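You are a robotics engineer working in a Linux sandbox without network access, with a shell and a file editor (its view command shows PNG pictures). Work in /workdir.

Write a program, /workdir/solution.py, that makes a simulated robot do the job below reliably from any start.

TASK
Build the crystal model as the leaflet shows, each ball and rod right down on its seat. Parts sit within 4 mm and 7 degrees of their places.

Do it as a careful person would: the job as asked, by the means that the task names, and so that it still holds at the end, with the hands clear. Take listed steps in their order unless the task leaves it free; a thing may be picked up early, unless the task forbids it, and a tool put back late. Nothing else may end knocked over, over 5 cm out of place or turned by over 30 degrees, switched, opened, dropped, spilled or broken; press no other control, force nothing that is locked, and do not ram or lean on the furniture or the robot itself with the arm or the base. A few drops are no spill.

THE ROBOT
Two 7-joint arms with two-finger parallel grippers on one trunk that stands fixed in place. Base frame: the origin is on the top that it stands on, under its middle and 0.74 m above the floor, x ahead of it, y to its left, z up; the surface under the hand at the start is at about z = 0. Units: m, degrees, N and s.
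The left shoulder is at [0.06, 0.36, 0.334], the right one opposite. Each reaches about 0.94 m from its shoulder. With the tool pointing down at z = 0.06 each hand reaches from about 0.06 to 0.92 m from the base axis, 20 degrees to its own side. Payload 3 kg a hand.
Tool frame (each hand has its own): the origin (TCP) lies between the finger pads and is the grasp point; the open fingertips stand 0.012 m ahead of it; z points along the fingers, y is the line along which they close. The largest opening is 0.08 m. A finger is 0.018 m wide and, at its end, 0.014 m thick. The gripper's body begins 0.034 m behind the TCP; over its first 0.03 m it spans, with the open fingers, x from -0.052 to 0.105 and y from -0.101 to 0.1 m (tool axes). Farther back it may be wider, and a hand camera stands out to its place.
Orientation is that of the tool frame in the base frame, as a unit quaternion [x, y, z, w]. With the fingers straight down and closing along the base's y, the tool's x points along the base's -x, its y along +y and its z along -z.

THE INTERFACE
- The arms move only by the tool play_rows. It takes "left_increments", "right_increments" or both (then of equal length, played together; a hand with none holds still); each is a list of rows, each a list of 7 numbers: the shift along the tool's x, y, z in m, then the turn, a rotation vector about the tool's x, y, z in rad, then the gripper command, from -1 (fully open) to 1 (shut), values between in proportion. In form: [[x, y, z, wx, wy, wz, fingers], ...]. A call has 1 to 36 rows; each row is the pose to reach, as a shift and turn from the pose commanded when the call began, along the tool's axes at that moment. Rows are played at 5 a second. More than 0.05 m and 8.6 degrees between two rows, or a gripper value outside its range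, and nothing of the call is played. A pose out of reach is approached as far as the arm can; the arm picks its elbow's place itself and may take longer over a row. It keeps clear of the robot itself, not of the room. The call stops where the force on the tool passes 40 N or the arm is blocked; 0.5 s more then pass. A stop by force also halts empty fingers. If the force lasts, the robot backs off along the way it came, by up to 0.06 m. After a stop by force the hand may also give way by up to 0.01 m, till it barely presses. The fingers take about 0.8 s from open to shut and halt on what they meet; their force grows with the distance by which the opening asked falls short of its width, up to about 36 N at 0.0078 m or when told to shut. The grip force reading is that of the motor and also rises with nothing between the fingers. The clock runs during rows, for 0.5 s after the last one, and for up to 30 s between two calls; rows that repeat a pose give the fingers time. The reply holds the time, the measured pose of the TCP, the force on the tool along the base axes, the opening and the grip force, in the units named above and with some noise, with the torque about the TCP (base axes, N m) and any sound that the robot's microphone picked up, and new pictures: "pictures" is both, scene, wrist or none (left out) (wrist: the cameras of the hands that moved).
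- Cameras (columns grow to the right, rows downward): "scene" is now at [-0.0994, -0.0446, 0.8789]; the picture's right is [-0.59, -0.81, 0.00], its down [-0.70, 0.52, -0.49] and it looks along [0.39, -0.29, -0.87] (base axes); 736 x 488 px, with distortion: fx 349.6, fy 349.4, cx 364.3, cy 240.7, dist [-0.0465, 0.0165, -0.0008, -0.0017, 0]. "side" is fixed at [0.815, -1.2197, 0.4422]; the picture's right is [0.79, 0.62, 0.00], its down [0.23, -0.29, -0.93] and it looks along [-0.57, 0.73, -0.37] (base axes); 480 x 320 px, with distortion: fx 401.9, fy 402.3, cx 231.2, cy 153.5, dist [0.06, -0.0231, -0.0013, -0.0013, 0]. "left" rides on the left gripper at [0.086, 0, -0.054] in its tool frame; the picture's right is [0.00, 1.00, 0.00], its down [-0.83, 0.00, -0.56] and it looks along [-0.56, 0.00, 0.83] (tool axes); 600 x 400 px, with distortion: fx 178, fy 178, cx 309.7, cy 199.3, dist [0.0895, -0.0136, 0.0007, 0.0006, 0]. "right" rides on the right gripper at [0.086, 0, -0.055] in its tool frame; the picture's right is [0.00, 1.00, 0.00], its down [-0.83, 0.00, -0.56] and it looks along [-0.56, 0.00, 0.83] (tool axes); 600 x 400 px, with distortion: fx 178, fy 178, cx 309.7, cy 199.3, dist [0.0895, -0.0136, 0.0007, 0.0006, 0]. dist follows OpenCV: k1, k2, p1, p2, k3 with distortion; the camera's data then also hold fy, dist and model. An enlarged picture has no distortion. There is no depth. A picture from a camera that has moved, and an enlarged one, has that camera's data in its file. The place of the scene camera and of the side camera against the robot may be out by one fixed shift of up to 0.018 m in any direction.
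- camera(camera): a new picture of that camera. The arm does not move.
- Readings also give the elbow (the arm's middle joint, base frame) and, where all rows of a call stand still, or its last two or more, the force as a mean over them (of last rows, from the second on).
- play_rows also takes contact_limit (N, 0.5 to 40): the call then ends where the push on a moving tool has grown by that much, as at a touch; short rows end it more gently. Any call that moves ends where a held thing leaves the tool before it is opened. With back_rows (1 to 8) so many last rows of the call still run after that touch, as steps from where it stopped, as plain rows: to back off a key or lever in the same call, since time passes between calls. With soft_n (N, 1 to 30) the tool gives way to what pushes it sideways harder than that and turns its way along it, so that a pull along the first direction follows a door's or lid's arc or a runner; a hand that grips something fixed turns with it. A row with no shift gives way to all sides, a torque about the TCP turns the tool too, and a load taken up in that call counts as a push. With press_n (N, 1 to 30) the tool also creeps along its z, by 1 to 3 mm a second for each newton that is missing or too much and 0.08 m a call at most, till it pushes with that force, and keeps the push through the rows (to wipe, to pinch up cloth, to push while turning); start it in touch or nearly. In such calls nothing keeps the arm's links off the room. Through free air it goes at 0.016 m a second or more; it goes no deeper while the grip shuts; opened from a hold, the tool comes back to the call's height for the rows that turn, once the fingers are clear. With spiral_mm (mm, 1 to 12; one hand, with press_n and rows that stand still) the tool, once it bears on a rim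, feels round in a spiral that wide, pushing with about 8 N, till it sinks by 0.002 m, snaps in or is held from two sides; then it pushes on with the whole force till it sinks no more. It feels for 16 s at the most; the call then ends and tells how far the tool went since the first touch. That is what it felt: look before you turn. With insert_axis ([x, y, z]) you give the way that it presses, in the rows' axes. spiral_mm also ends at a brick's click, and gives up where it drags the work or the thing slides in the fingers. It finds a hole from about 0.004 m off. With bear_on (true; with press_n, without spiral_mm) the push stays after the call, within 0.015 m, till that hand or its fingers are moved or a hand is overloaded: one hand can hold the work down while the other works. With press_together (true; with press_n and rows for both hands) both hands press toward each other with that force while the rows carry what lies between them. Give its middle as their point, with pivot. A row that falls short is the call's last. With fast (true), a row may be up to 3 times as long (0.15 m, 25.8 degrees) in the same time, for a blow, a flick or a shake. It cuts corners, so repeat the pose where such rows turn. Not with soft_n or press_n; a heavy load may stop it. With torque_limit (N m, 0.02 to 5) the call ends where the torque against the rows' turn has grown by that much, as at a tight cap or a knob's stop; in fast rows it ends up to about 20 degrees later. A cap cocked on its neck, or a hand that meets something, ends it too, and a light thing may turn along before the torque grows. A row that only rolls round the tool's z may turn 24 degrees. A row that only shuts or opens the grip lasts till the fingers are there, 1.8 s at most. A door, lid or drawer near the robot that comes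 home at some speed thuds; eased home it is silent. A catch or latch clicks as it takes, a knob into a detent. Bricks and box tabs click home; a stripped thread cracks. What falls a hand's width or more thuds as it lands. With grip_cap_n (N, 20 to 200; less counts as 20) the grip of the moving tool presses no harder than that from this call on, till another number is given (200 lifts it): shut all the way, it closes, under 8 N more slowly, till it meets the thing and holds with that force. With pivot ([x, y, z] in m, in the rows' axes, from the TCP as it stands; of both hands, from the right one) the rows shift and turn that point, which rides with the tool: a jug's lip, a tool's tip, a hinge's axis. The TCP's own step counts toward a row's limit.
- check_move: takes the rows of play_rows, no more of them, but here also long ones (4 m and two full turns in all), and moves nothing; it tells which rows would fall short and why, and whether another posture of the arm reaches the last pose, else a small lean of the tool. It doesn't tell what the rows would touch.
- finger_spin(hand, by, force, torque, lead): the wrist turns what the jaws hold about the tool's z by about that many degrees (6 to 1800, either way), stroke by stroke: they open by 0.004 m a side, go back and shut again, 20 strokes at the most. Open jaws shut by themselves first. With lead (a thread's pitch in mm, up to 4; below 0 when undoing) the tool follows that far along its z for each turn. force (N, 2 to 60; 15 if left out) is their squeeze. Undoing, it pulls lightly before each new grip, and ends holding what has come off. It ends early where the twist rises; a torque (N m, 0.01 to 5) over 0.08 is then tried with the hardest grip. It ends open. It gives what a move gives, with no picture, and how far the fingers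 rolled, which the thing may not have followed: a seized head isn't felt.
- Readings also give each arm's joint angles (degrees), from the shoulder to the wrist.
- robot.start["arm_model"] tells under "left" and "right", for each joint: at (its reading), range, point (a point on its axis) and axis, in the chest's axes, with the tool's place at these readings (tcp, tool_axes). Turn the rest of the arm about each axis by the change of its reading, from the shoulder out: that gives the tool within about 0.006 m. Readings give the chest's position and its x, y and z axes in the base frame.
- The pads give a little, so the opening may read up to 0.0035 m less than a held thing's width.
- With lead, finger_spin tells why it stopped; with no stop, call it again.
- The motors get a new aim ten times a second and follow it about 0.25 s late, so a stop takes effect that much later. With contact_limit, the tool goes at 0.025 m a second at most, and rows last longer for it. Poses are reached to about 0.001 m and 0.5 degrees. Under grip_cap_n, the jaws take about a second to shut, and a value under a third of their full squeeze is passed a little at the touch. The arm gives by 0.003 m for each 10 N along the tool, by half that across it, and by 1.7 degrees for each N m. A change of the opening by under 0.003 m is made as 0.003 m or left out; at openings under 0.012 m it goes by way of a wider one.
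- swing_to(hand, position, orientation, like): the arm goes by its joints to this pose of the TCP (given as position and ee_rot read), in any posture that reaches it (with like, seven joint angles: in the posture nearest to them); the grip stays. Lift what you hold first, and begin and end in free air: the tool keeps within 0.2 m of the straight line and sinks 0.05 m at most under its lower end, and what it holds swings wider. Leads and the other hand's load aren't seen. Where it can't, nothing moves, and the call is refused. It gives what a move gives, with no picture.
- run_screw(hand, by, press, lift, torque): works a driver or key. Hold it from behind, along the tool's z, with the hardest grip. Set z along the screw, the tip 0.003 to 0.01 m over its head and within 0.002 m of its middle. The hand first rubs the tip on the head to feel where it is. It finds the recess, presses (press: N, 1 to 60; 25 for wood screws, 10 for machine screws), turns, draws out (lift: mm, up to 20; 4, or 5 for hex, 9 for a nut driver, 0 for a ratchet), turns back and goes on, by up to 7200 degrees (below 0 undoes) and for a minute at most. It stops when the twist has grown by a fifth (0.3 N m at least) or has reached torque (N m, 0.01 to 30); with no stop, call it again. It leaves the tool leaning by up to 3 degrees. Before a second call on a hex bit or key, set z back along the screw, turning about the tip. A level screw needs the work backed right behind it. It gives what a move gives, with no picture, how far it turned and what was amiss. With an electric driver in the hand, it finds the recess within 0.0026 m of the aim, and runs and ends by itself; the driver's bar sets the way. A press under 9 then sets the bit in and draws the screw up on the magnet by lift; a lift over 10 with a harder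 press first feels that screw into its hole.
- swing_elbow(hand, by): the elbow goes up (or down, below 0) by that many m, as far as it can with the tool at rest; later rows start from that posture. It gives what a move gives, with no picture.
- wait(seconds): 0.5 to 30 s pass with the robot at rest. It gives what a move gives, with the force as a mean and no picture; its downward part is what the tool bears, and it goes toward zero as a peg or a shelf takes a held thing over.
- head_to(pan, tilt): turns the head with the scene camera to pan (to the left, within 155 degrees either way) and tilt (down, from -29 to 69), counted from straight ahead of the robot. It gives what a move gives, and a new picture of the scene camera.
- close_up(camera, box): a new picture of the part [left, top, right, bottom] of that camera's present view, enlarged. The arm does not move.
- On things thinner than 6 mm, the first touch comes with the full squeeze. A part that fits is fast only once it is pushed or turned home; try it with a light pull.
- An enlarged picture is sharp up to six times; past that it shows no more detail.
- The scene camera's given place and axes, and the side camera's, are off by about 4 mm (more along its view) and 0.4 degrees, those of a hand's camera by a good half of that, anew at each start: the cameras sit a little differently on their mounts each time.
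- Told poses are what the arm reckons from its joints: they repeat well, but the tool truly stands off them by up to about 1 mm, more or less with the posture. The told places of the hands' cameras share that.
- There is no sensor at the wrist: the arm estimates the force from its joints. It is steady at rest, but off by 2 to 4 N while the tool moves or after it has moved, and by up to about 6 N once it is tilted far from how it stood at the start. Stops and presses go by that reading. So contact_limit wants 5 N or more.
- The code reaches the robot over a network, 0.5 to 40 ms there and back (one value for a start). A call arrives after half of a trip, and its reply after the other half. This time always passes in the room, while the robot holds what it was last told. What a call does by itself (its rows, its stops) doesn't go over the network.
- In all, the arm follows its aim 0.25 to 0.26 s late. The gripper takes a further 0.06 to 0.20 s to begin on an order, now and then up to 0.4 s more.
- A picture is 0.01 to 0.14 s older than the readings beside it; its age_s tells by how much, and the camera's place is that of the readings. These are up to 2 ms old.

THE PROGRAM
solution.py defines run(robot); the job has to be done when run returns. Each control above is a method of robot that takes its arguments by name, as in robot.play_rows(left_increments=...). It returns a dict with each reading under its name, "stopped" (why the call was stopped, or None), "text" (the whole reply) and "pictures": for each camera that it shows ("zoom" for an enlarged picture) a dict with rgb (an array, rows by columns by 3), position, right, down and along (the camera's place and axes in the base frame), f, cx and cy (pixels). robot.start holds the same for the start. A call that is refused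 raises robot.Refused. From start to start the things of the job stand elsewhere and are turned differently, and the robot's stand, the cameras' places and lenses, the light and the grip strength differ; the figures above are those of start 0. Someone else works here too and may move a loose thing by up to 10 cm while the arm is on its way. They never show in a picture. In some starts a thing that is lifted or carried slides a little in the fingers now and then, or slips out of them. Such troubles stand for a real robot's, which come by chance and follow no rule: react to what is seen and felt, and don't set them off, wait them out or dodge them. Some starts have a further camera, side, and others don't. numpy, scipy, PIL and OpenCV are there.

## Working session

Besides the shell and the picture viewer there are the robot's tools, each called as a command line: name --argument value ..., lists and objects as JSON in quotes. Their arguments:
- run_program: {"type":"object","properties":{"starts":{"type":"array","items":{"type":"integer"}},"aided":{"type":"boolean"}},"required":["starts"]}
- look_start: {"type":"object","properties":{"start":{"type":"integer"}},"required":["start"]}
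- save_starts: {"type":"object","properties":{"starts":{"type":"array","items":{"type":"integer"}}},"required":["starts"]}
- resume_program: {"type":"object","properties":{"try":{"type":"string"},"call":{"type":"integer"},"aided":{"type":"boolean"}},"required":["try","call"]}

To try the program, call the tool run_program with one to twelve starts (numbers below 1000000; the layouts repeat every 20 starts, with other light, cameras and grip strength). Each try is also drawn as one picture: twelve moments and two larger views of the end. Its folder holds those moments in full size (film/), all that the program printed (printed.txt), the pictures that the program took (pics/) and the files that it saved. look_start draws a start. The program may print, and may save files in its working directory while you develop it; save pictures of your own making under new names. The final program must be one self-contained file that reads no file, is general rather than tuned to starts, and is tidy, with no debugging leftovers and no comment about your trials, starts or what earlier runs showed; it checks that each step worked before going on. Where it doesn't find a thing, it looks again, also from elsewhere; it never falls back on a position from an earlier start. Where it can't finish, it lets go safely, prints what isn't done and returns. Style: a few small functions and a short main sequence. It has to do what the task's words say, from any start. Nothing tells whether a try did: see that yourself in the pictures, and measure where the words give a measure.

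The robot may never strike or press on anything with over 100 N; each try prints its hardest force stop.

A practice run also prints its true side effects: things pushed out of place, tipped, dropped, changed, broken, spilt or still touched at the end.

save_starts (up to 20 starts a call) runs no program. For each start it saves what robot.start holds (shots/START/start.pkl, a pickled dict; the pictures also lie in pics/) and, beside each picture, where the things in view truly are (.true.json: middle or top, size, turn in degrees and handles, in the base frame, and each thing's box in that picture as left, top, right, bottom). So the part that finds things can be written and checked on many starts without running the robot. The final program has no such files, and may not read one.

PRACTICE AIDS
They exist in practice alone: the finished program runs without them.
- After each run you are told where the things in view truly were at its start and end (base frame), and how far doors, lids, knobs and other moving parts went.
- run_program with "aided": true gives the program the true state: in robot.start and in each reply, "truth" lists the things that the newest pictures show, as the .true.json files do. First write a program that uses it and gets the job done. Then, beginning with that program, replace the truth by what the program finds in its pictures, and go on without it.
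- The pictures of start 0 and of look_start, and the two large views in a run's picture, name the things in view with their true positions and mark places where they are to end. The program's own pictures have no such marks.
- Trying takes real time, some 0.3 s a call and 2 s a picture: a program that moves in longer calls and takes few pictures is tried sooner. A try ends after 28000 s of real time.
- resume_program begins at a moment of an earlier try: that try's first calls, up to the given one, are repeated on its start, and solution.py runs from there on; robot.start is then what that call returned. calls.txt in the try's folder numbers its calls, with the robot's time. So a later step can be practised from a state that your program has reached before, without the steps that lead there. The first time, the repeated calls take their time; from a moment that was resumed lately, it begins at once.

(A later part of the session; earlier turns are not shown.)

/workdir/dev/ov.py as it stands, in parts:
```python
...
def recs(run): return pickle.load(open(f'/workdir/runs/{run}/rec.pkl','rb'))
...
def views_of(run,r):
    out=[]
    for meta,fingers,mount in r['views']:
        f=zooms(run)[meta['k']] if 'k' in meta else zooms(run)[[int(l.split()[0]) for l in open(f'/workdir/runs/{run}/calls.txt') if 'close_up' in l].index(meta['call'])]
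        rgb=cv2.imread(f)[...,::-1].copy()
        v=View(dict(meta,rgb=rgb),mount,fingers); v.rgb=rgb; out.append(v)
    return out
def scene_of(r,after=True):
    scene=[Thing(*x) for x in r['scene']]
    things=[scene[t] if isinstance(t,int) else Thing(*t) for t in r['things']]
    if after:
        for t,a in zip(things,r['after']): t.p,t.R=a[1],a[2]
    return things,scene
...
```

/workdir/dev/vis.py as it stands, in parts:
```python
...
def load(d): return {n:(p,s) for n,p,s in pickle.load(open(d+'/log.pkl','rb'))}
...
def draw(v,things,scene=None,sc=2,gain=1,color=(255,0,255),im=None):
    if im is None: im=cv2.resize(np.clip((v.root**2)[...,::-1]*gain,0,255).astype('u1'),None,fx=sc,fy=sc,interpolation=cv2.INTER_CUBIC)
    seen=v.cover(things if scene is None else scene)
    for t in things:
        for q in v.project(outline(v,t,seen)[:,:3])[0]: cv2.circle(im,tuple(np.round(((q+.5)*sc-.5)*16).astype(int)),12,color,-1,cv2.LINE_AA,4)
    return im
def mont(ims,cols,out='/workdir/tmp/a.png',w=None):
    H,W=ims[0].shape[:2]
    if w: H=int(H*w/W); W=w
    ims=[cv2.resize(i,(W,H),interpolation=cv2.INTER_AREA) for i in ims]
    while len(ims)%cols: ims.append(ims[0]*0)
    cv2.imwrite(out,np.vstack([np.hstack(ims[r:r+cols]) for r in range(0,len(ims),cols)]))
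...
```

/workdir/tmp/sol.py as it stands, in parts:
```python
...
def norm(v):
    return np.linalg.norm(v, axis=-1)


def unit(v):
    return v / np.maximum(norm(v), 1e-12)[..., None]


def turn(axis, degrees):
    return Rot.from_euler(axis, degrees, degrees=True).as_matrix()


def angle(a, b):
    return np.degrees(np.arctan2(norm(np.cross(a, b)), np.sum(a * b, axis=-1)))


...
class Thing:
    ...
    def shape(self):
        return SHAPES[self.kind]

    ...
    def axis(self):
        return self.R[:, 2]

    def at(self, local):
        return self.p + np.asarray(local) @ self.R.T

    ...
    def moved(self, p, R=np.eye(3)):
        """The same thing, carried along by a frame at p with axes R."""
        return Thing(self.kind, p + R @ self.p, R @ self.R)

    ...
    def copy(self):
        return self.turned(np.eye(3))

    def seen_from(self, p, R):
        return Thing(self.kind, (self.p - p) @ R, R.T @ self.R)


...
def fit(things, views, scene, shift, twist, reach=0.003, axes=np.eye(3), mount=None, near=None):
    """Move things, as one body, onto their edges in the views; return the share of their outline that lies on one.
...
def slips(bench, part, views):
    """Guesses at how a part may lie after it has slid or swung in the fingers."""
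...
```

View /workdir/tmp/a.png

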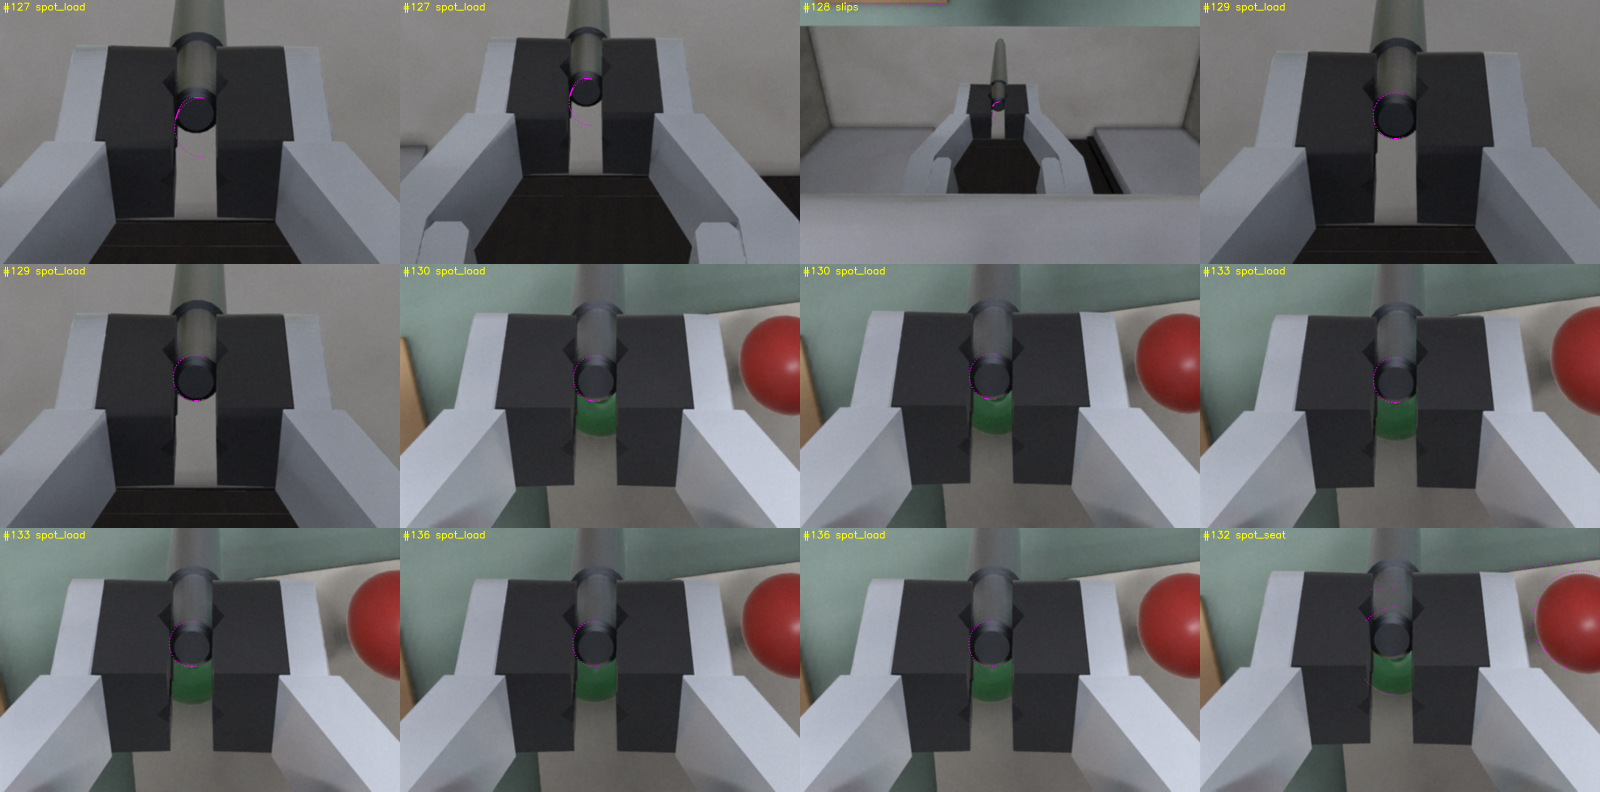

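```bash
cd /workdir; cat > tmp/t40.py <<'E'
# in-hand rod search on recorded views, with a wrong first guess
import sys; sys.path.insert(0,'/workdir/dev')
from ov import *
import types
rng=np.random.default_rng(int(os.environ.get('S',0)))
def mk(scene,Rh):
    def match(part,views,slack=1):
        share=fit([part],views,scene+[part],slack*np.array([0.0012,0.0007,0.0012]),slack*np.array([1.5,2,1.5]),0.003+0.001*slack,Rh)
        return share*min(1,norm(np.cross(part.axis,unit(views[0].p-part.p)))/0.3)
    return match
def search(scene,p,Rh,gap,guess,wide):
    b=types.SimpleNamespace(arm=types.SimpleNamespace(pose=(p,Rh),gap=gap),things=scene); match=mk(scene,Rh)
    G=slips(b,guess,wide); S=[match(g,wide,3) for g in G]; o=np.argsort(S)[::-1]
    return [(S[i],G[i]) for i in o]
def hand(v):
    f=v.fingers; Rh=np.array([unit(f[4][4]-f[4][0]),unit(f[4][2]-f[4][0]),unit(f[4][1]-f[4][0])]).T
    p=f[4].mean(0)+0.042*Rh[:,2]; return p,Rh,2*((f[0][0]-p)@Rh[:,1])
def tl(t,p,Rh): l=t.seen_from(p,Rh); return f'{(l.p*1e3).round(1)} {np.degrees(np.arctan2(l.axis[0],-l.axis[2])):.1f}'
if __name__=='__main__':
  if sys.argv[1]=='real':
    run='020_start37'; R=recs(run); th,sc=scene_of(R[114],False); p,Rh,gap=hand(views_of(run,R[114])[0]); load=th[0].seen_from(p,Rh)
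    for i in (115,118,128,149):
        wide=views_of(run,R[i]); p,Rh,gap=hand(wide[0]); sc=scene_of(R[i])[1][:-1]; t=time.time()
        print(i,round(gap,4),[f'{s:.2f} '+tl(g,p,Rh) for s,g in search(sc,p,Rh,gap,load.moved(p,Rh),wide)[:5]],f'{time.time()-t:.1f}s')
  else:
   for run in sys.argv[1:]:
    R=recs(run); last=None
    for i,r in enumerate(R[:-1]):
        if r['who']!='spot_load' or R[i+1]['who']!='spot_seat' or 'rod' not in r['after'][0][0] or r['share']<0.75: continue
        if last is not None and i-last<5: continue
        last=i
        th,sc=scene_of(r); true=th[0]; sc=[s for s in sc if s is not true]; close=views_of(run,r); wide=views_of(run,R[i+1])[:1]; p,Rh,gap=hand(close[0])
        s,pt=rng.uniform(-0.008,0.012),rng.choice([0,0,-12,12])
        guess=true.moved(s*true.axis).seen_from(p,Rh).moved(p,Rh@turn('y',pt)); t=time.time()
        first=guess.copy(); m0=mk(sc,Rh)(first,close)
        L=search(sc,p,Rh,gap,guess,wide); best=L[0][1]; m=mk(sc,Rh)(best,close,2)
        e=lambda a:f'{norm(a.at([0,0,-a.shape.foot])-true.at([0,0,-a.shape.foot]))*1e3:.1f}/{angle(a.axis,true.axis):.1f}'
        print(run,i,true.kind,tl(true,p,Rh),f'slide {s*1e3:.0f} pitch {pt} | first {m0:.2f} err {e(first)} | wide {L[0][0]:.2f} -> {m:.2f} (true {r["share"]:.2f}) err {e(best)} {time.time()-t:.1f}s',flush=True)
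E
python3 tmp/t40.py real; python3 tmp/t40.py 020_start19 020_start20 020_start21 020_start24 020_start28
```

```text
115 0.0057 ['0.94 [-26.6   0.   64.3] 23.1', '0.93 [-35.5   0.1  68.7] 24.8', '0.93 [-31.8   0.2  66.1] 24.2', '0.93 [-28.2  -0.   65.8] 22.9', '0.92 [-26.1   0.   63.6] 23.3'] 1.1s
118 0.0057 ['0.92 [-25.2   0.7  63.4] 24.0', '0.91 [-25.8   0.7  64. ] 23.8', '0.90 [-27.5   0.6  65.6] 23.6', '0.90 [-28.8   0.5  66.9] 23.4', '0.88 [-32.7   0.3  70.7] 22.7'] 1.2s
128 0.0057 ['0.99 [-30.6   1.   66.1] 25.3', '0.98 [-29.6   1.   65.1] 25.5', '0.97 [-28.5   1.   64. ] 25.7', '0.97 [-33.5   0.9  69.1] 25.0', '0.96 [-27.5   1.   63. ] 25.8'] 1.1s
149 0.0057 ['0.89 [-32.    1.3  68.4] 25.3', '0.84 [-34.    1.3  69.8] 24.6', '0.83 [-29.6   1.4  66. ] 25.6', '0.83 [-24.1   1.4  56.8] 24.6', '0.80 [-27.2   1.4  63.4] 25.9'] 1.3s
020_start19 45 centre rod [-12.2   0.8  43.2] 17.7 slide 5 pitch -12 | first 0.50 err 21.1/10.9 | wide 0.90 -> 0.98 (true 0.98) err 0.1/0.0 1.5s
020_start19 95 corner rod [27.  -0.2 34.7] -42.2 slide -7 pitch 0 | first 0.72 err 8.3/3.9 | wide 0.97 -> 1.00 (true 1.00) err 0.1/0.2 1.0s
020_start19 105 corner rod [-11.2   0.9  39.7] 17.5 slide -8 pitch 0 | first 0.80 err 7.2/0.7 | wide 0.98 -> 0.80 (true 0.97) err 6.8/0.4 1.1s
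020_start19 115 corner rod [-14.2   0.3  39.1] 24.1 slide 10 pitch 12 | first 0.42 err 28.1/15.2 | wide 0.84 -> 0.89 (true 0.92) err 0.7/0.1 1.2s
020_start19 126 corner rod [25.7  0.9 31.1] -41.7 slide 4 pitch 12 | first 0.52 err 22.0/12.0 | wide 0.99 -> 0.99 (true 0.99) err 0.0/0.1 1.1s
020_start20 47 centre rod [-17.2   0.3  40.5] 23.8 slide 3 pitch -12 | first 0.63 err 10.5/5.3 | wide 0.86 -> 0.95 (true 0.95) err 0.4/0.1 1.5s
020_start20 97 corner rod [26.3 -0.7 36.5] -41.7 slide 11 pitch 0 | first 0.64 err 10.7/0.3 | wide 0.95 -> 0.97 (true 0.97) err 0.2/0.2 0.9s
020_start20 107 corner rod [25.4 -0.4 32.8] -42.4 slide -8 pitch 12 | first 0.41 err 23.9/10.8 | wide 0.89 -> 0.95 (true 0.99) err 0.6/1.2 1.2s
020_start20 117 corner rod [29.7 -0.4 28.9] -48.2 slide 9 pitch -12 | first 0.44 err 23.2/11.7 | wide 0.84 -> 0.96 (true 0.99) err 0.6/0.9 1.0s
020_start20 127 corner rod [-31.9   0.1  26. ] 54.1 slide 7 pitch 0 | first 0.04 err 5.8/0.1 | wide 0.30 -> 0.20 (true 0.97) err 47.0/25.1 1.2s
020_start21 45 centre rod [-7.   0.7 42. ] 12.2 slide -4 pitch 0 | first 0.83 err 1.7/0.5 | wide 0.98 -> 0.90 (true 0.93) err 0.6/0.2 1.5s
020_start21 96 corner rod [23.6  0.8 34.2] -36.0 slide 3 pitch 12 | first 0.44 err 22.6/12.3 | wide 0.92 -> 0.94 (true 0.94) err 0.0/0.1 1.0s
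020_start21 106 corner rod [-11.7   0.1  39.1] 18.4 slide -2 pitch 0 | first 0.88 err 0.8/0.2 | wide 0.71 -> 0.92 (true 0.94) err 0.7/0.2 1.2s
020_start21 117 corner rod [20.9  1.  35.5] -30.3 slide -7 pitch 0 | first 0.76 err 7.6/3.3 | wide 0.97 -> 0.98 (true 0.99) err 0.0/0.0 1.0s
020_start21 127 corner rod [23.9  1.  33.7] -36.4 slide -6 pitch 0 | first 0.80 err 5.5/2.4 | wide 0.97 -> 1.00 (true 1.00) err 0.0/0.0 1.1s
020_start24 48 centre rod [-4.2  0.7 43.2] 6.2 slide 5 pitch -12 | first 0.44 err 25.1/13.4 | wide 1.00 -> 0.99 (true 0.99) err 0.0/0.0 1.3s
020_start24 98 corner rod [22.6 -0.7 35.2] -36.2 slide 4 pitch 12 | first 0.44 err 22.7/12.3 | wide 0.98 -> 1.00 (true 1.00) err 0.0/0.1 0.9s
020_start24 108 corner rod [-3.6  0.9 41.9] 6.0 slide 12 pitch 0 | first 0.67 err 11.2/2.1 | wide 0.85 -> 0.82 (true 0.98) err 2.8/1.7 1.2s
020_start24 118 corner rod [-7.1  0.5 41.1] 11.9 slide 12 pitch 0 | first 0.65 err 10.3/1.3 | wide 0.99 -> 0.61 (true 0.99) err 25.3/4.8 0.8s
020_start24 128 corner rod [-11.2   0.9  40.3] 18.3 slide 5 pitch -12 | first 0.42 err 21.8/11.5 | wide 0.92 -> 0.79 (true 0.97) err 10.7/0.5 0.7s
020_start28 47 centre rod [-4.2 -0.  43.6] 6.1 slide 6 pitch -12 | first 0.47 err 24.1/13.0 | wide 0.97 -> 1.00 (true 0.99) err 0.1/0.1 1.3s
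020_start28 102 corner rod [-11.   -0.2  39. ] 17.9 slide -5 pitch 0 | first 0.92 err 3.7/0.8 | wide 0.97 -> 1.00 (true 0.99) err 0.1/0.0 1.4s
020_start28 112 corner rod [-11.7  -0.2  39.3] 18.3 slide 6 pitch 12 | first 0.62 err 16.0/7.0 | wide 0.95 -> 0.99 (true 0.99) err 0.0/0.0 1.4s
020_start28 124 corner rod [-11.5   0.   39.7] 18.0 slide -2 pitch -12 | first 0.44 err 19.3/8.8 | wide 0.91 -> 0.81 (true 0.99) err 11.3/0.1 0.7s
020_start28 134 corner rod [-15.5   0.2  38.3] 23.9 slide 2 pitch -12 | first 0.29 err 22.2/12.1 | wide 0.85 -> 0.65 (true 0.98) err 14.6/3.6 0.8s
```

```bash
cd /workdir; cat > tmp/t41.py <<'E'
import sys; sys.path.insert(0,'/workdir/tmp')
from t40 import *
SL=float(os.environ.get('SL',1.5))
def search(scene,p,Rh,gap,part,views):
    match=mk(scene,Rh)
    G=[part.moved(-s*part.axis).seen_from(p,Rh).moved(p,Rh@turn('y',pitch)) for s in np.arange(-0.012,0.033,0.004) for pitch in range(-20,21,4)]
    S=[match(g,views,SL) for g in G]; o=np.argsort(S)[::-1]
    return [(S[i],G[i]) for i in o]
if sys.argv[1]=='real':
    run='020_start37'; R=recs(run); th,sc=scene_of(R[114],False); p,Rh,gap=hand(views_of(run,R[114])[0]); load=th[0].seen_from(p,Rh)
    for i in (115,118,128,149):
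        wide=views_of(run,R[i])+views_of(run,R[i-1]); p,Rh,gap=hand(wide[0]); sc=scene_of(R[i])[1][:-1]; t=time.time()
        print(i,round(gap,4),[f'{s:.2f} '+tl(g,p,Rh) for s,g in search(sc,p,Rh,gap,load.moved(p,Rh),wide)[:5]],f'{time.time()-t:.1f}s')
else:
   for run in sys.argv[1:]:
    R=recs(run); last=None
    for i,r in enumerate(R[:-1]):
        if r['who']!='spot_load' or R[i+1]['who']!='spot_seat' or 'rod' not in r['after'][0][0] or r['share']<0.75: continue
        if last is not None and i-last<5: continue
        last=i
        th,sc=scene_of(r); true=th[0]; sc=[s for s in sc if s is not true]; close=views_of(run,r); wide=views_of(run,R[i+1])[:1]; p,Rh,gap=hand(close[0])
        s,pt=rng.uniform(-0.008,0.012),rng.choice([0,0,-12,12])
        if true.kind!='corner rod': continue
        guess=true.moved(s*true.axis).seen_from(p,Rh).moved(p,Rh@turn('y',pt)); t=time.time()
        first=guess.copy(); m0=mk(sc,Rh)(first,close)
        L=search(sc,p,Rh,gap,guess,wide+close); best=L[0][1]; m=mk(sc,Rh)(best,close,1)
        d=lambda a:norm(a.at([0,0,-a.shape.foot])-true.at([0,0,-a.shape.foot]))*1e3
        e=lambda a:f'{d(a):.1f}/{angle(a.axis,true.axis):.1f}'
        print(run[4:],i,tl(true,p,Rh),f's {s*1e3:.0f} p {pt} | first {m0:.2f} {e(first)} | {L[0][0]:.2f} -> {m:.2f} (true {r["share"]:.2f}) err {e(best)} | wrong',next(f'{s:.2f} {e(g)}' for s,g in L if d(g)>3),f'{time.time()-t:.1f}s',flush=True)
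E
python3 tmp/t41.py real & python3 tmp/t41.py 020_start19 020_start20 020_start21 020_start24 020_start28; wait
```

```text
start19 95 [27.  -0.2 34.7] -42.2 s -7 p 0 | first 0.72 8.3/3.9 | 0.99 -> 1.00 (true 1.00) err 0.0/0.0 | wrong 0.88 6.0/1.2 5.3s
start19 105 [-11.2   0.9  39.7] 17.5 s -8 p 0 | first 0.80 7.2/0.7 | 0.98 -> 0.99 (true 0.97) err 0.2/0.1 | wrong 0.82 7.3/3.6 7.0s
start19 115 [-14.2   0.3  39.1] 24.1 s 10 p 12 | first 0.42 28.1/15.2 | 0.92 -> 0.93 (true 0.92) err 0.8/0.2 | wrong 0.81 3.2/1.7 7.1s
start19 126 [25.7  0.9 31.1] -41.7 s 4 p 12 | first 0.52 22.0/12.0 | 0.99 -> 0.99 (true 0.99) err 0.0/0.1 | wrong 0.93 8.5/1.9 5.9s
115 0.0057 ['0.95 [-27.8   0.1  65.3] 23.0', '0.95 [-27.9   0.1  64.6] 23.7', '0.94 [-26.8   0.2  64.3] 23.1', '0.94 [-25.8   0.2  63.4] 23.3', '0.93 [-28.8   0.1  66.3] 22.8'] 6.6s
118 0.0057 ['0.89 [-23.3   0.8  61.4] 24.3', '0.88 [-24.3   0.7  62.2] 24.2', '0.85 [-25.1   0.7  63.2] 23.9', '0.82 [-26.1   0.7  64.1] 23.8', '0.80 [-28.3   0.7  66.5] 23.5'] 7.5s
128 0.0057 ['0.92 [-28.8   1.   64.2] 25.7', '0.91 [-28.1   1.   63.6] 25.7', '0.91 [-30.5   1.   65.9] 25.5', '0.91 [-29.7   1.   65.2] 25.5', '0.91 [-26.1   1.1  61.6] 26.0'] 7.1s
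149 0.0057 ['0.87 [-30.    1.4  66.4] 25.6', '0.87 [-30.8   1.4  67.2] 25.5', '0.85 [-29.    1.4  65.5] 25.6', '0.83 [-27.2   1.4  63.5] 25.9', '0.83 [-26.4   1.4  62.6] 26.0'] 7.7s
start20 97 [26.3 -0.7 36.5] -41.7 s 11 p 0 | first 0.64 10.7/0.3 | 0.96 -> 0.96 (true 0.97) err 0.5/0.6 | wrong 0.87 3.7/1.2 5.7s
start20 107 [25.4 -0.4 32.8] -42.4 s -8 p 12 | first 0.41 23.9/10.8 | 0.96 -> 0.95 (true 0.99) err 0.4/1.0 | wrong 0.90 4.5/3.1 6.3s
start20 117 [29.7 -0.4 28.9] -48.2 s 9 p -12 | first 0.44 23.2/11.7 | 0.90 -> 0.98 (true 0.99) err 0.1/0.1 | wrong 0.88 3.5/2.8 5.5s
start20 127 [-31.9   0.1  26. ] 54.1 s 7 p 0 | first 0.04 5.8/0.1 | 0.31 -> 0.32 (true 0.97) err 41.6/19.9 | wrong 0.31 41.6/19.9 8.3s
start21 96 [23.6  0.8 34.2] -36.0 s 3 p 12 | first 0.44 22.6/12.3 | 0.92 -> 0.94 (true 0.94) err 0.0/0.1 | wrong 0.85 4.2/0.5 5.4s
start21 106 [-11.7   0.1  39.1] 18.4 s -2 p 0 | first 0.88 0.8/0.2 | 0.90 -> 0.93 (true 0.94) err 0.4/0.1 | wrong 0.81 3.4/0.8 6.9s
start21 117 [20.9  1.  35.5] -30.3 s -7 p 0 | first 0.76 7.6/3.3 | 0.99 -> 0.98 (true 0.99) err 0.0/0.1 | wrong 0.85 7.5/1.9 5.6s
start21 127 [23.9  1.  33.7] -36.4 s -6 p 0 | first 0.80 5.5/2.4 | 1.00 -> 1.00 (true 1.00) err 0.0/0.0 | wrong 0.93 8.1/1.7 5.8s
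start24 98 [22.6 -0.7 35.2] -36.2 s 4 p 12 | first 0.44 22.7/12.3 | 0.99 -> 1.00 (true 1.00) err 0.0/0.1 | wrong 0.94 8.2/2.5 5.4s
start24 108 [-3.6  0.9 41.9] 6.0 s 12 p 0 | first 0.67 11.2/2.1 | 0.95 -> 0.98 (true 0.98) err 0.0/0.0 | wrong 0.85 4.6/0.4 6.6s
start24 118 [-7.1  0.5 41.1] 11.9 s 12 p 0 | first 0.65 10.3/1.3 | 0.96 -> 0.98 (true 0.99) err 0.2/0.1 | wrong 0.88 5.6/2.4 6.4s
start24 128 [-11.2   0.9  40.3] 18.3 s 5 p -12 | first 0.42 21.8/11.5 | 0.95 -> 0.95 (true 0.97) err 0.6/0.1 | wrong 0.85 4.1/2.2 5.9s
start28 102 [-11.   -0.2  39. ] 17.9 s -5 p 0 | first 0.92 3.7/0.8 | 0.98 -> 0.99 (true 0.99) err 0.0/0.0 | wrong 0.78 7.6/0.2 7.2s
start28 112 [-11.7  -0.2  39.3] 18.3 s 6 p 12 | first 0.62 16.0/7.0 | 0.94 -> 0.99 (true 0.99) err 0.5/0.1 | wrong 0.88 3.9/0.8 7.1s
start28 124 [-11.5   0.   39.7] 18.0 s -2 p -12 | first 0.44 19.3/8.8 | 0.97 -> 0.99 (true 0.99) err 0.0/0.0 | wrong 0.89 3.5/0.7 6.4s
start28 134 [-15.5   0.2  38.3] 23.9 s 2 p -12 | first 0.29 22.2/12.1 | 0.96 -> 0.98 (true 0.98) err 0.6/0.1 | wrong 0.87 3.4/0.6 7.1s
```

```bash
cd /workdir; cat > tmp/t42.py <<'E'
import sys; sys.path.insert(0,'/workdir/tmp')
from t40 import *
run='020_start37'; R=recs(run); th,sc=scene_of(R[114],False); p,Rh,gap=hand(views_of(run,R[114])[0]); load=th[0].seen_from(p,Rh)
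ims=[]
for i in (115,118):
    V=views_of(run,R[i])+views_of(run,R[i-1]); p,Rh,gap=hand(V[0]); sc=scene_of(R[i])[1][:-1]; part=load.moved(p,Rh)
    for s in np.arange(0.016,0.032,0.002):
        g=part.moved(-s*part.axis); m=mk(sc,Rh)(g,V,1); print(i,round(s*1e3),round(m,2),tl(g,p,Rh))
        if round(s*1e3) in (20,28): ims+=[draw(v,[g],sc+[g],gain=1.5) for v in V]
mont(ims,3,w=560)
E
python3 tmp/t42.py
```

```text
115 16 0.64 [-21.1   0.3  54.1] 22.0
115 18 0.74 [-20.9   0.3  57. ] 23.5
115 20 0.76 [-22.2   0.2  58.3] 23.3
115 22 0.77 [-23.4   0.2  59.6] 23.1
115 24 0.77 [-24.6   0.2  60.8] 22.9
115 26 0.91 [-25.6   0.2  63.1] 23.3
115 28 0.94 [-26.7   0.2  64.2] 23.2
115 30 0.95 [-27.8   0.1  65.4] 23.0
118 16 0.57 [-20.6   0.8  54.4] 23.0
118 18 0.57 [-21.8   0.8  55.8] 22.7
118 20 0.58 [-22.3   0.8  58. ] 23.5
118 22 0.59 [-23.4   0.8  59.3] 23.5
118 24 0.78 [-24.9   0.7  61. ] 25.6
118 26 0.85 [-25.2   0.7  63.1] 24.0
118 28 0.82 [-26.3   0.7  64.2] 23.8
118 30 0.77 [-27.4   0.7  65.4] 23.6
```

View /workdir/tmp/a.png

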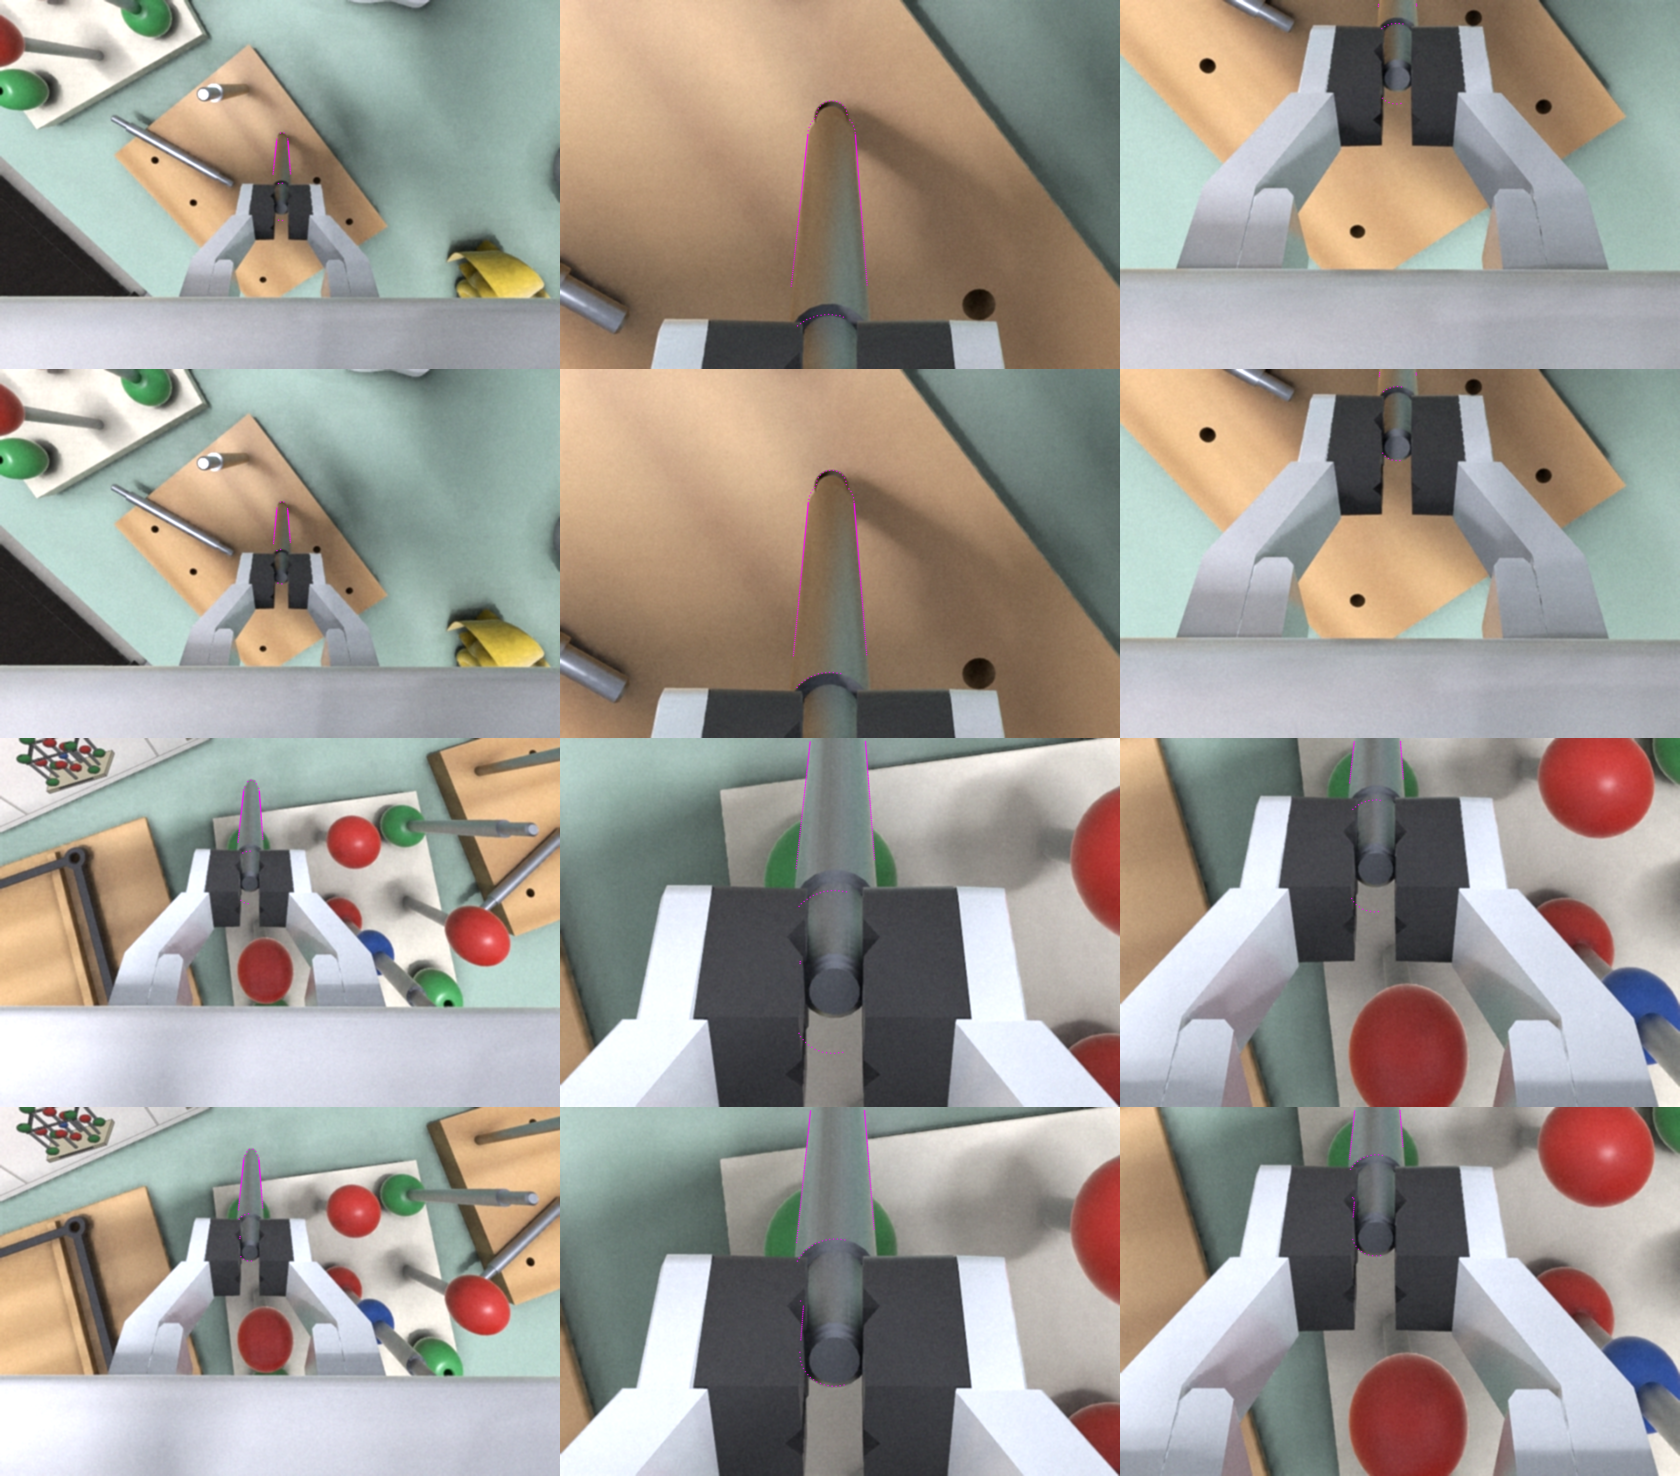

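```bash
cd /workdir; sed -i 's/m=mk(sc,Rh)(best,close,1)/m=mk(sc,Rh)(best,close,SL)/' tmp/t41.py; (SL=2 S=1 python3 tmp/t41.py 020_start30 020_start33 020_start34 020_start36 020_start38 | cut -c1-150 > tmp/o1.txt &  SL=1.5 S=1 python3 tmp/t41.py 020_start30 020_start33 020_start34 020_start36 020_start38 | cut -c1-150 > tmp/o2.txt; wait); paste -d'\n' tmp/o1.txt tmp/o2.txt | sed 's/.*| first/first/' | paste - - ; python3 - <<'E'
import re,glob,collections,numpy as np
D=collections.defaultdict(list)
for f in glob.glob('runs/020_*/log.txt'):
    if 'start37' in f or 'start25' in f: continue
    for k,s in re.findall(r'spot_load (.*?) share ([\d.]+)',open(f).read()): D[k].append(float(s))
for k,v in D.items(): print(k,len(v),np.percentile(v,[0,2,5,10,25,50]).round(2))
E
```

```text
first 0.46 26.2/14.3 | 0.96 -> 0.97 (true 0.98) err 0.2/0.1 | wrong 0.76 3.4/0.2 7.8s	first 0.46 26.2/14.3 | 0.96 -> 0.97 (true 0.98) err 0.3/0.1 | wrong 0.82 4.2/0.4 7.7s
first 0.71 10.4/1.9 | 0.98 -> 0.99 (true 0.99) err 0.0/0.0 | wrong 0.88 6.2/0.6 7.1s	first 0.71 10.4/1.9 | 0.98 -> 0.99 (true 0.99) err 0.0/0.0 | wrong 0.87 6.8/0.4 7.0s
first 1.00 0.1/0.0 | 0.99 -> 1.00 (true 1.00) err 0.0/0.0 | wrong 0.87 5.3/2.3 6.7s	first 1.00 0.1/0.0 | 0.99 -> 0.99 (true 1.00) err 0.1/0.0 | wrong 0.86 4.9/2.7 6.6s
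first 0.79 7.9/1.1 | 0.98 -> 0.98 (true 0.98) err 0.1/0.0 | wrong 0.85 4.2/2.4 6.9s	first 0.79 7.9/1.1 | 0.98 -> 0.98 (true 0.98) err 0.2/0.0 | wrong 0.84 4.2/2.5 6.8s
first 0.40 26.5/13.5 | 0.97 -> 0.98 (true 0.98) err 0.2/0.0 | wrong 0.81 3.6/0.1 7.9s	first 0.40 26.5/13.5 | 0.97 -> 0.98 (true 0.98) err 0.1/0.0 | wrong 0.79 5.9/0.0 7.9s
first 0.49 13.8/6.0 | 0.94 -> 0.97 (true 0.97) err 0.1/0.0 | wrong 0.76 3.6/0.9 7.7s	first 0.49 13.8/6.0 | 0.94 -> 0.97 (true 0.97) err 0.1/0.0 | wrong 0.74 4.4/0.2 7.6s
first 1.00 0.5/0.1 | 0.99 -> 0.99 (true 1.00) err 0.3/0.1 | wrong 0.86 4.2/2.4 6.8s	first 1.00 0.5/0.1 | 0.98 -> 0.99 (true 1.00) err 0.3/0.1 | wrong 0.85 4.4/2.7 6.8s
first 0.24 19.7/10.9 | 0.97 -> 1.00 (true 0.99) err 0.5/0.1 | wrong 0.91 3.7/0.6 7.3s	first 0.24 19.7/10.9 | 0.97 -> 0.99 (true 0.99) err 0.6/0.1 | wrong 0.93 4.2/0.6 7.2s
first 0.99 0.1/0.0 | 0.97 -> 0.99 (true 0.98) err 0.0/0.0 | wrong 0.79 8.9/0.1 7.6s	first 0.99 0.1/0.0 | 0.97 -> 0.98 (true 0.98) err 0.0/0.0 | wrong 0.77 8.3/0.2 7.5s
first 0.41 23.1/11.5 | 0.96 -> 0.95 (true 0.95) err 0.2/0.1 | wrong 0.80 4.0/2.4 7.4s	first 0.41 23.1/11.5 | 0.96 -> 0.95 (true 0.95) err 0.3/0.1 | wrong 0.80 3.8/2.3 7.0s
first 0.72 5.8/0.2 | 0.94 -> 0.95 (true 0.94) err 0.3/0.1 | wrong 0.89 3.1/1.4 7.7s	first 0.72 5.8/0.2 | 0.94 -> 0.94 (true 0.94) err 0.1/0.0 | wrong 0.87 3.1/0.5 7.7s
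first 0.92 1.5/0.3 | 0.98 -> 0.98 (true 0.97) err 0.1/0.0 | wrong 0.90 3.0/1.7 7.4s	first 0.92 1.5/0.3 | 0.98 -> 0.97 (true 0.97) err 0.1/0.0 | wrong 0.90 3.1/1.7 7.5s
first 0.64 11.2/0.0 | 0.99 -> 1.00 (true 1.00) err 0.0/0.0 | wrong 0.97 4.3/0.9 5.9s	first 0.64 11.2/0.0 | 0.99 -> 1.00 (true 1.00) err 0.0/0.0 | wrong 0.95 5.1/1.4 6.0s
first 0.58 19.1/9.7 | 0.96 -> 0.98 (true 0.96) err 0.2/0.1 | wrong 0.78 9.4/0.4 8.2s	first 0.58 19.1/9.7 | 0.96 -> 0.96 (true 0.96) err 0.2/0.1 | wrong 0.86 3.9/0.9 7.8s
first 0.35 21.3/10.6 | 0.99 -> 0.99 (true 0.99) err 0.4/0.1 | wrong 0.93 3.0/1.7 7.2s	first 0.35 21.3/10.6 | 0.99 -> 0.99 (true 0.99) err 0.5/0.1 | wrong 0.93 3.2/1.8 6.9s
first 0.64 10.6/0.6 | 0.99 -> 1.00 (true 1.00) err 0.0/0.1 | wrong 0.96 3.9/0.6 6.5s	first 0.64 10.6/0.6 | 1.00 -> 1.00 (true 1.00) err 0.0/0.1 | wrong 0.94 6.6/1.2 6.4s
first 0.75 4.0/0.6 | 0.98 -> 0.99 (true 0.99) err 0.1/0.0 | wrong 0.83 3.8/0.9 7.8s	first 0.75 4.0/0.6 | 0.98 -> 0.99 (true 0.99) err 0.1/0.0 | wrong 0.85 3.8/1.5 7.3s
first 0.78 6.8/0.8 | 0.97 -> 0.99 (true 0.99) err 0.2/0.1 | wrong 0.82 4.2/2.1 8.2s	first 0.78 6.8/0.8 | 0.97 -> 0.98 (true 0.99) err 0.2/0.1 | wrong 0.81 4.8/1.7 7.8s
first 0.20 22.7/11.3 | 0.98 -> 0.99 (true 0.98) err 0.3/0.1 | wrong 0.88 4.3/2.1 6.6s	first 0.20 22.7/11.3 | 0.98 -> 0.99 (true 0.98) err 0.3/0.1 | wrong 0.86 4.5/2.0 6.4s
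first 0.36 22.9/10.3 | 0.97 -> 0.98 (true 0.98) err 0.4/0.1 | wrong 0.79 6.7/0.5 6.8s	first 0.36 22.9/10.3 | 0.97 -> 0.98 (true 0.98) err 0.4/0.1 | wrong 0.81 6.3/0.3 6.4s
green ball 327 [0.71 0.76 0.82 0.84 0.89 0.93]
red ball 82 [0.51 0.72 0.86 0.88 0.9  0.94]
centre rod 40 [0.91 0.92 0.93 0.95 0.96 0.98]
stemmed ball 161 [0.57 0.83 0.85 0.88 0.91 0.93]
corner rod 161 [0.76 0.88 0.91 0.93 0.97 0.98]
frame 40 [0.45 0.78 0.89 0.9  0.93 0.94]
```

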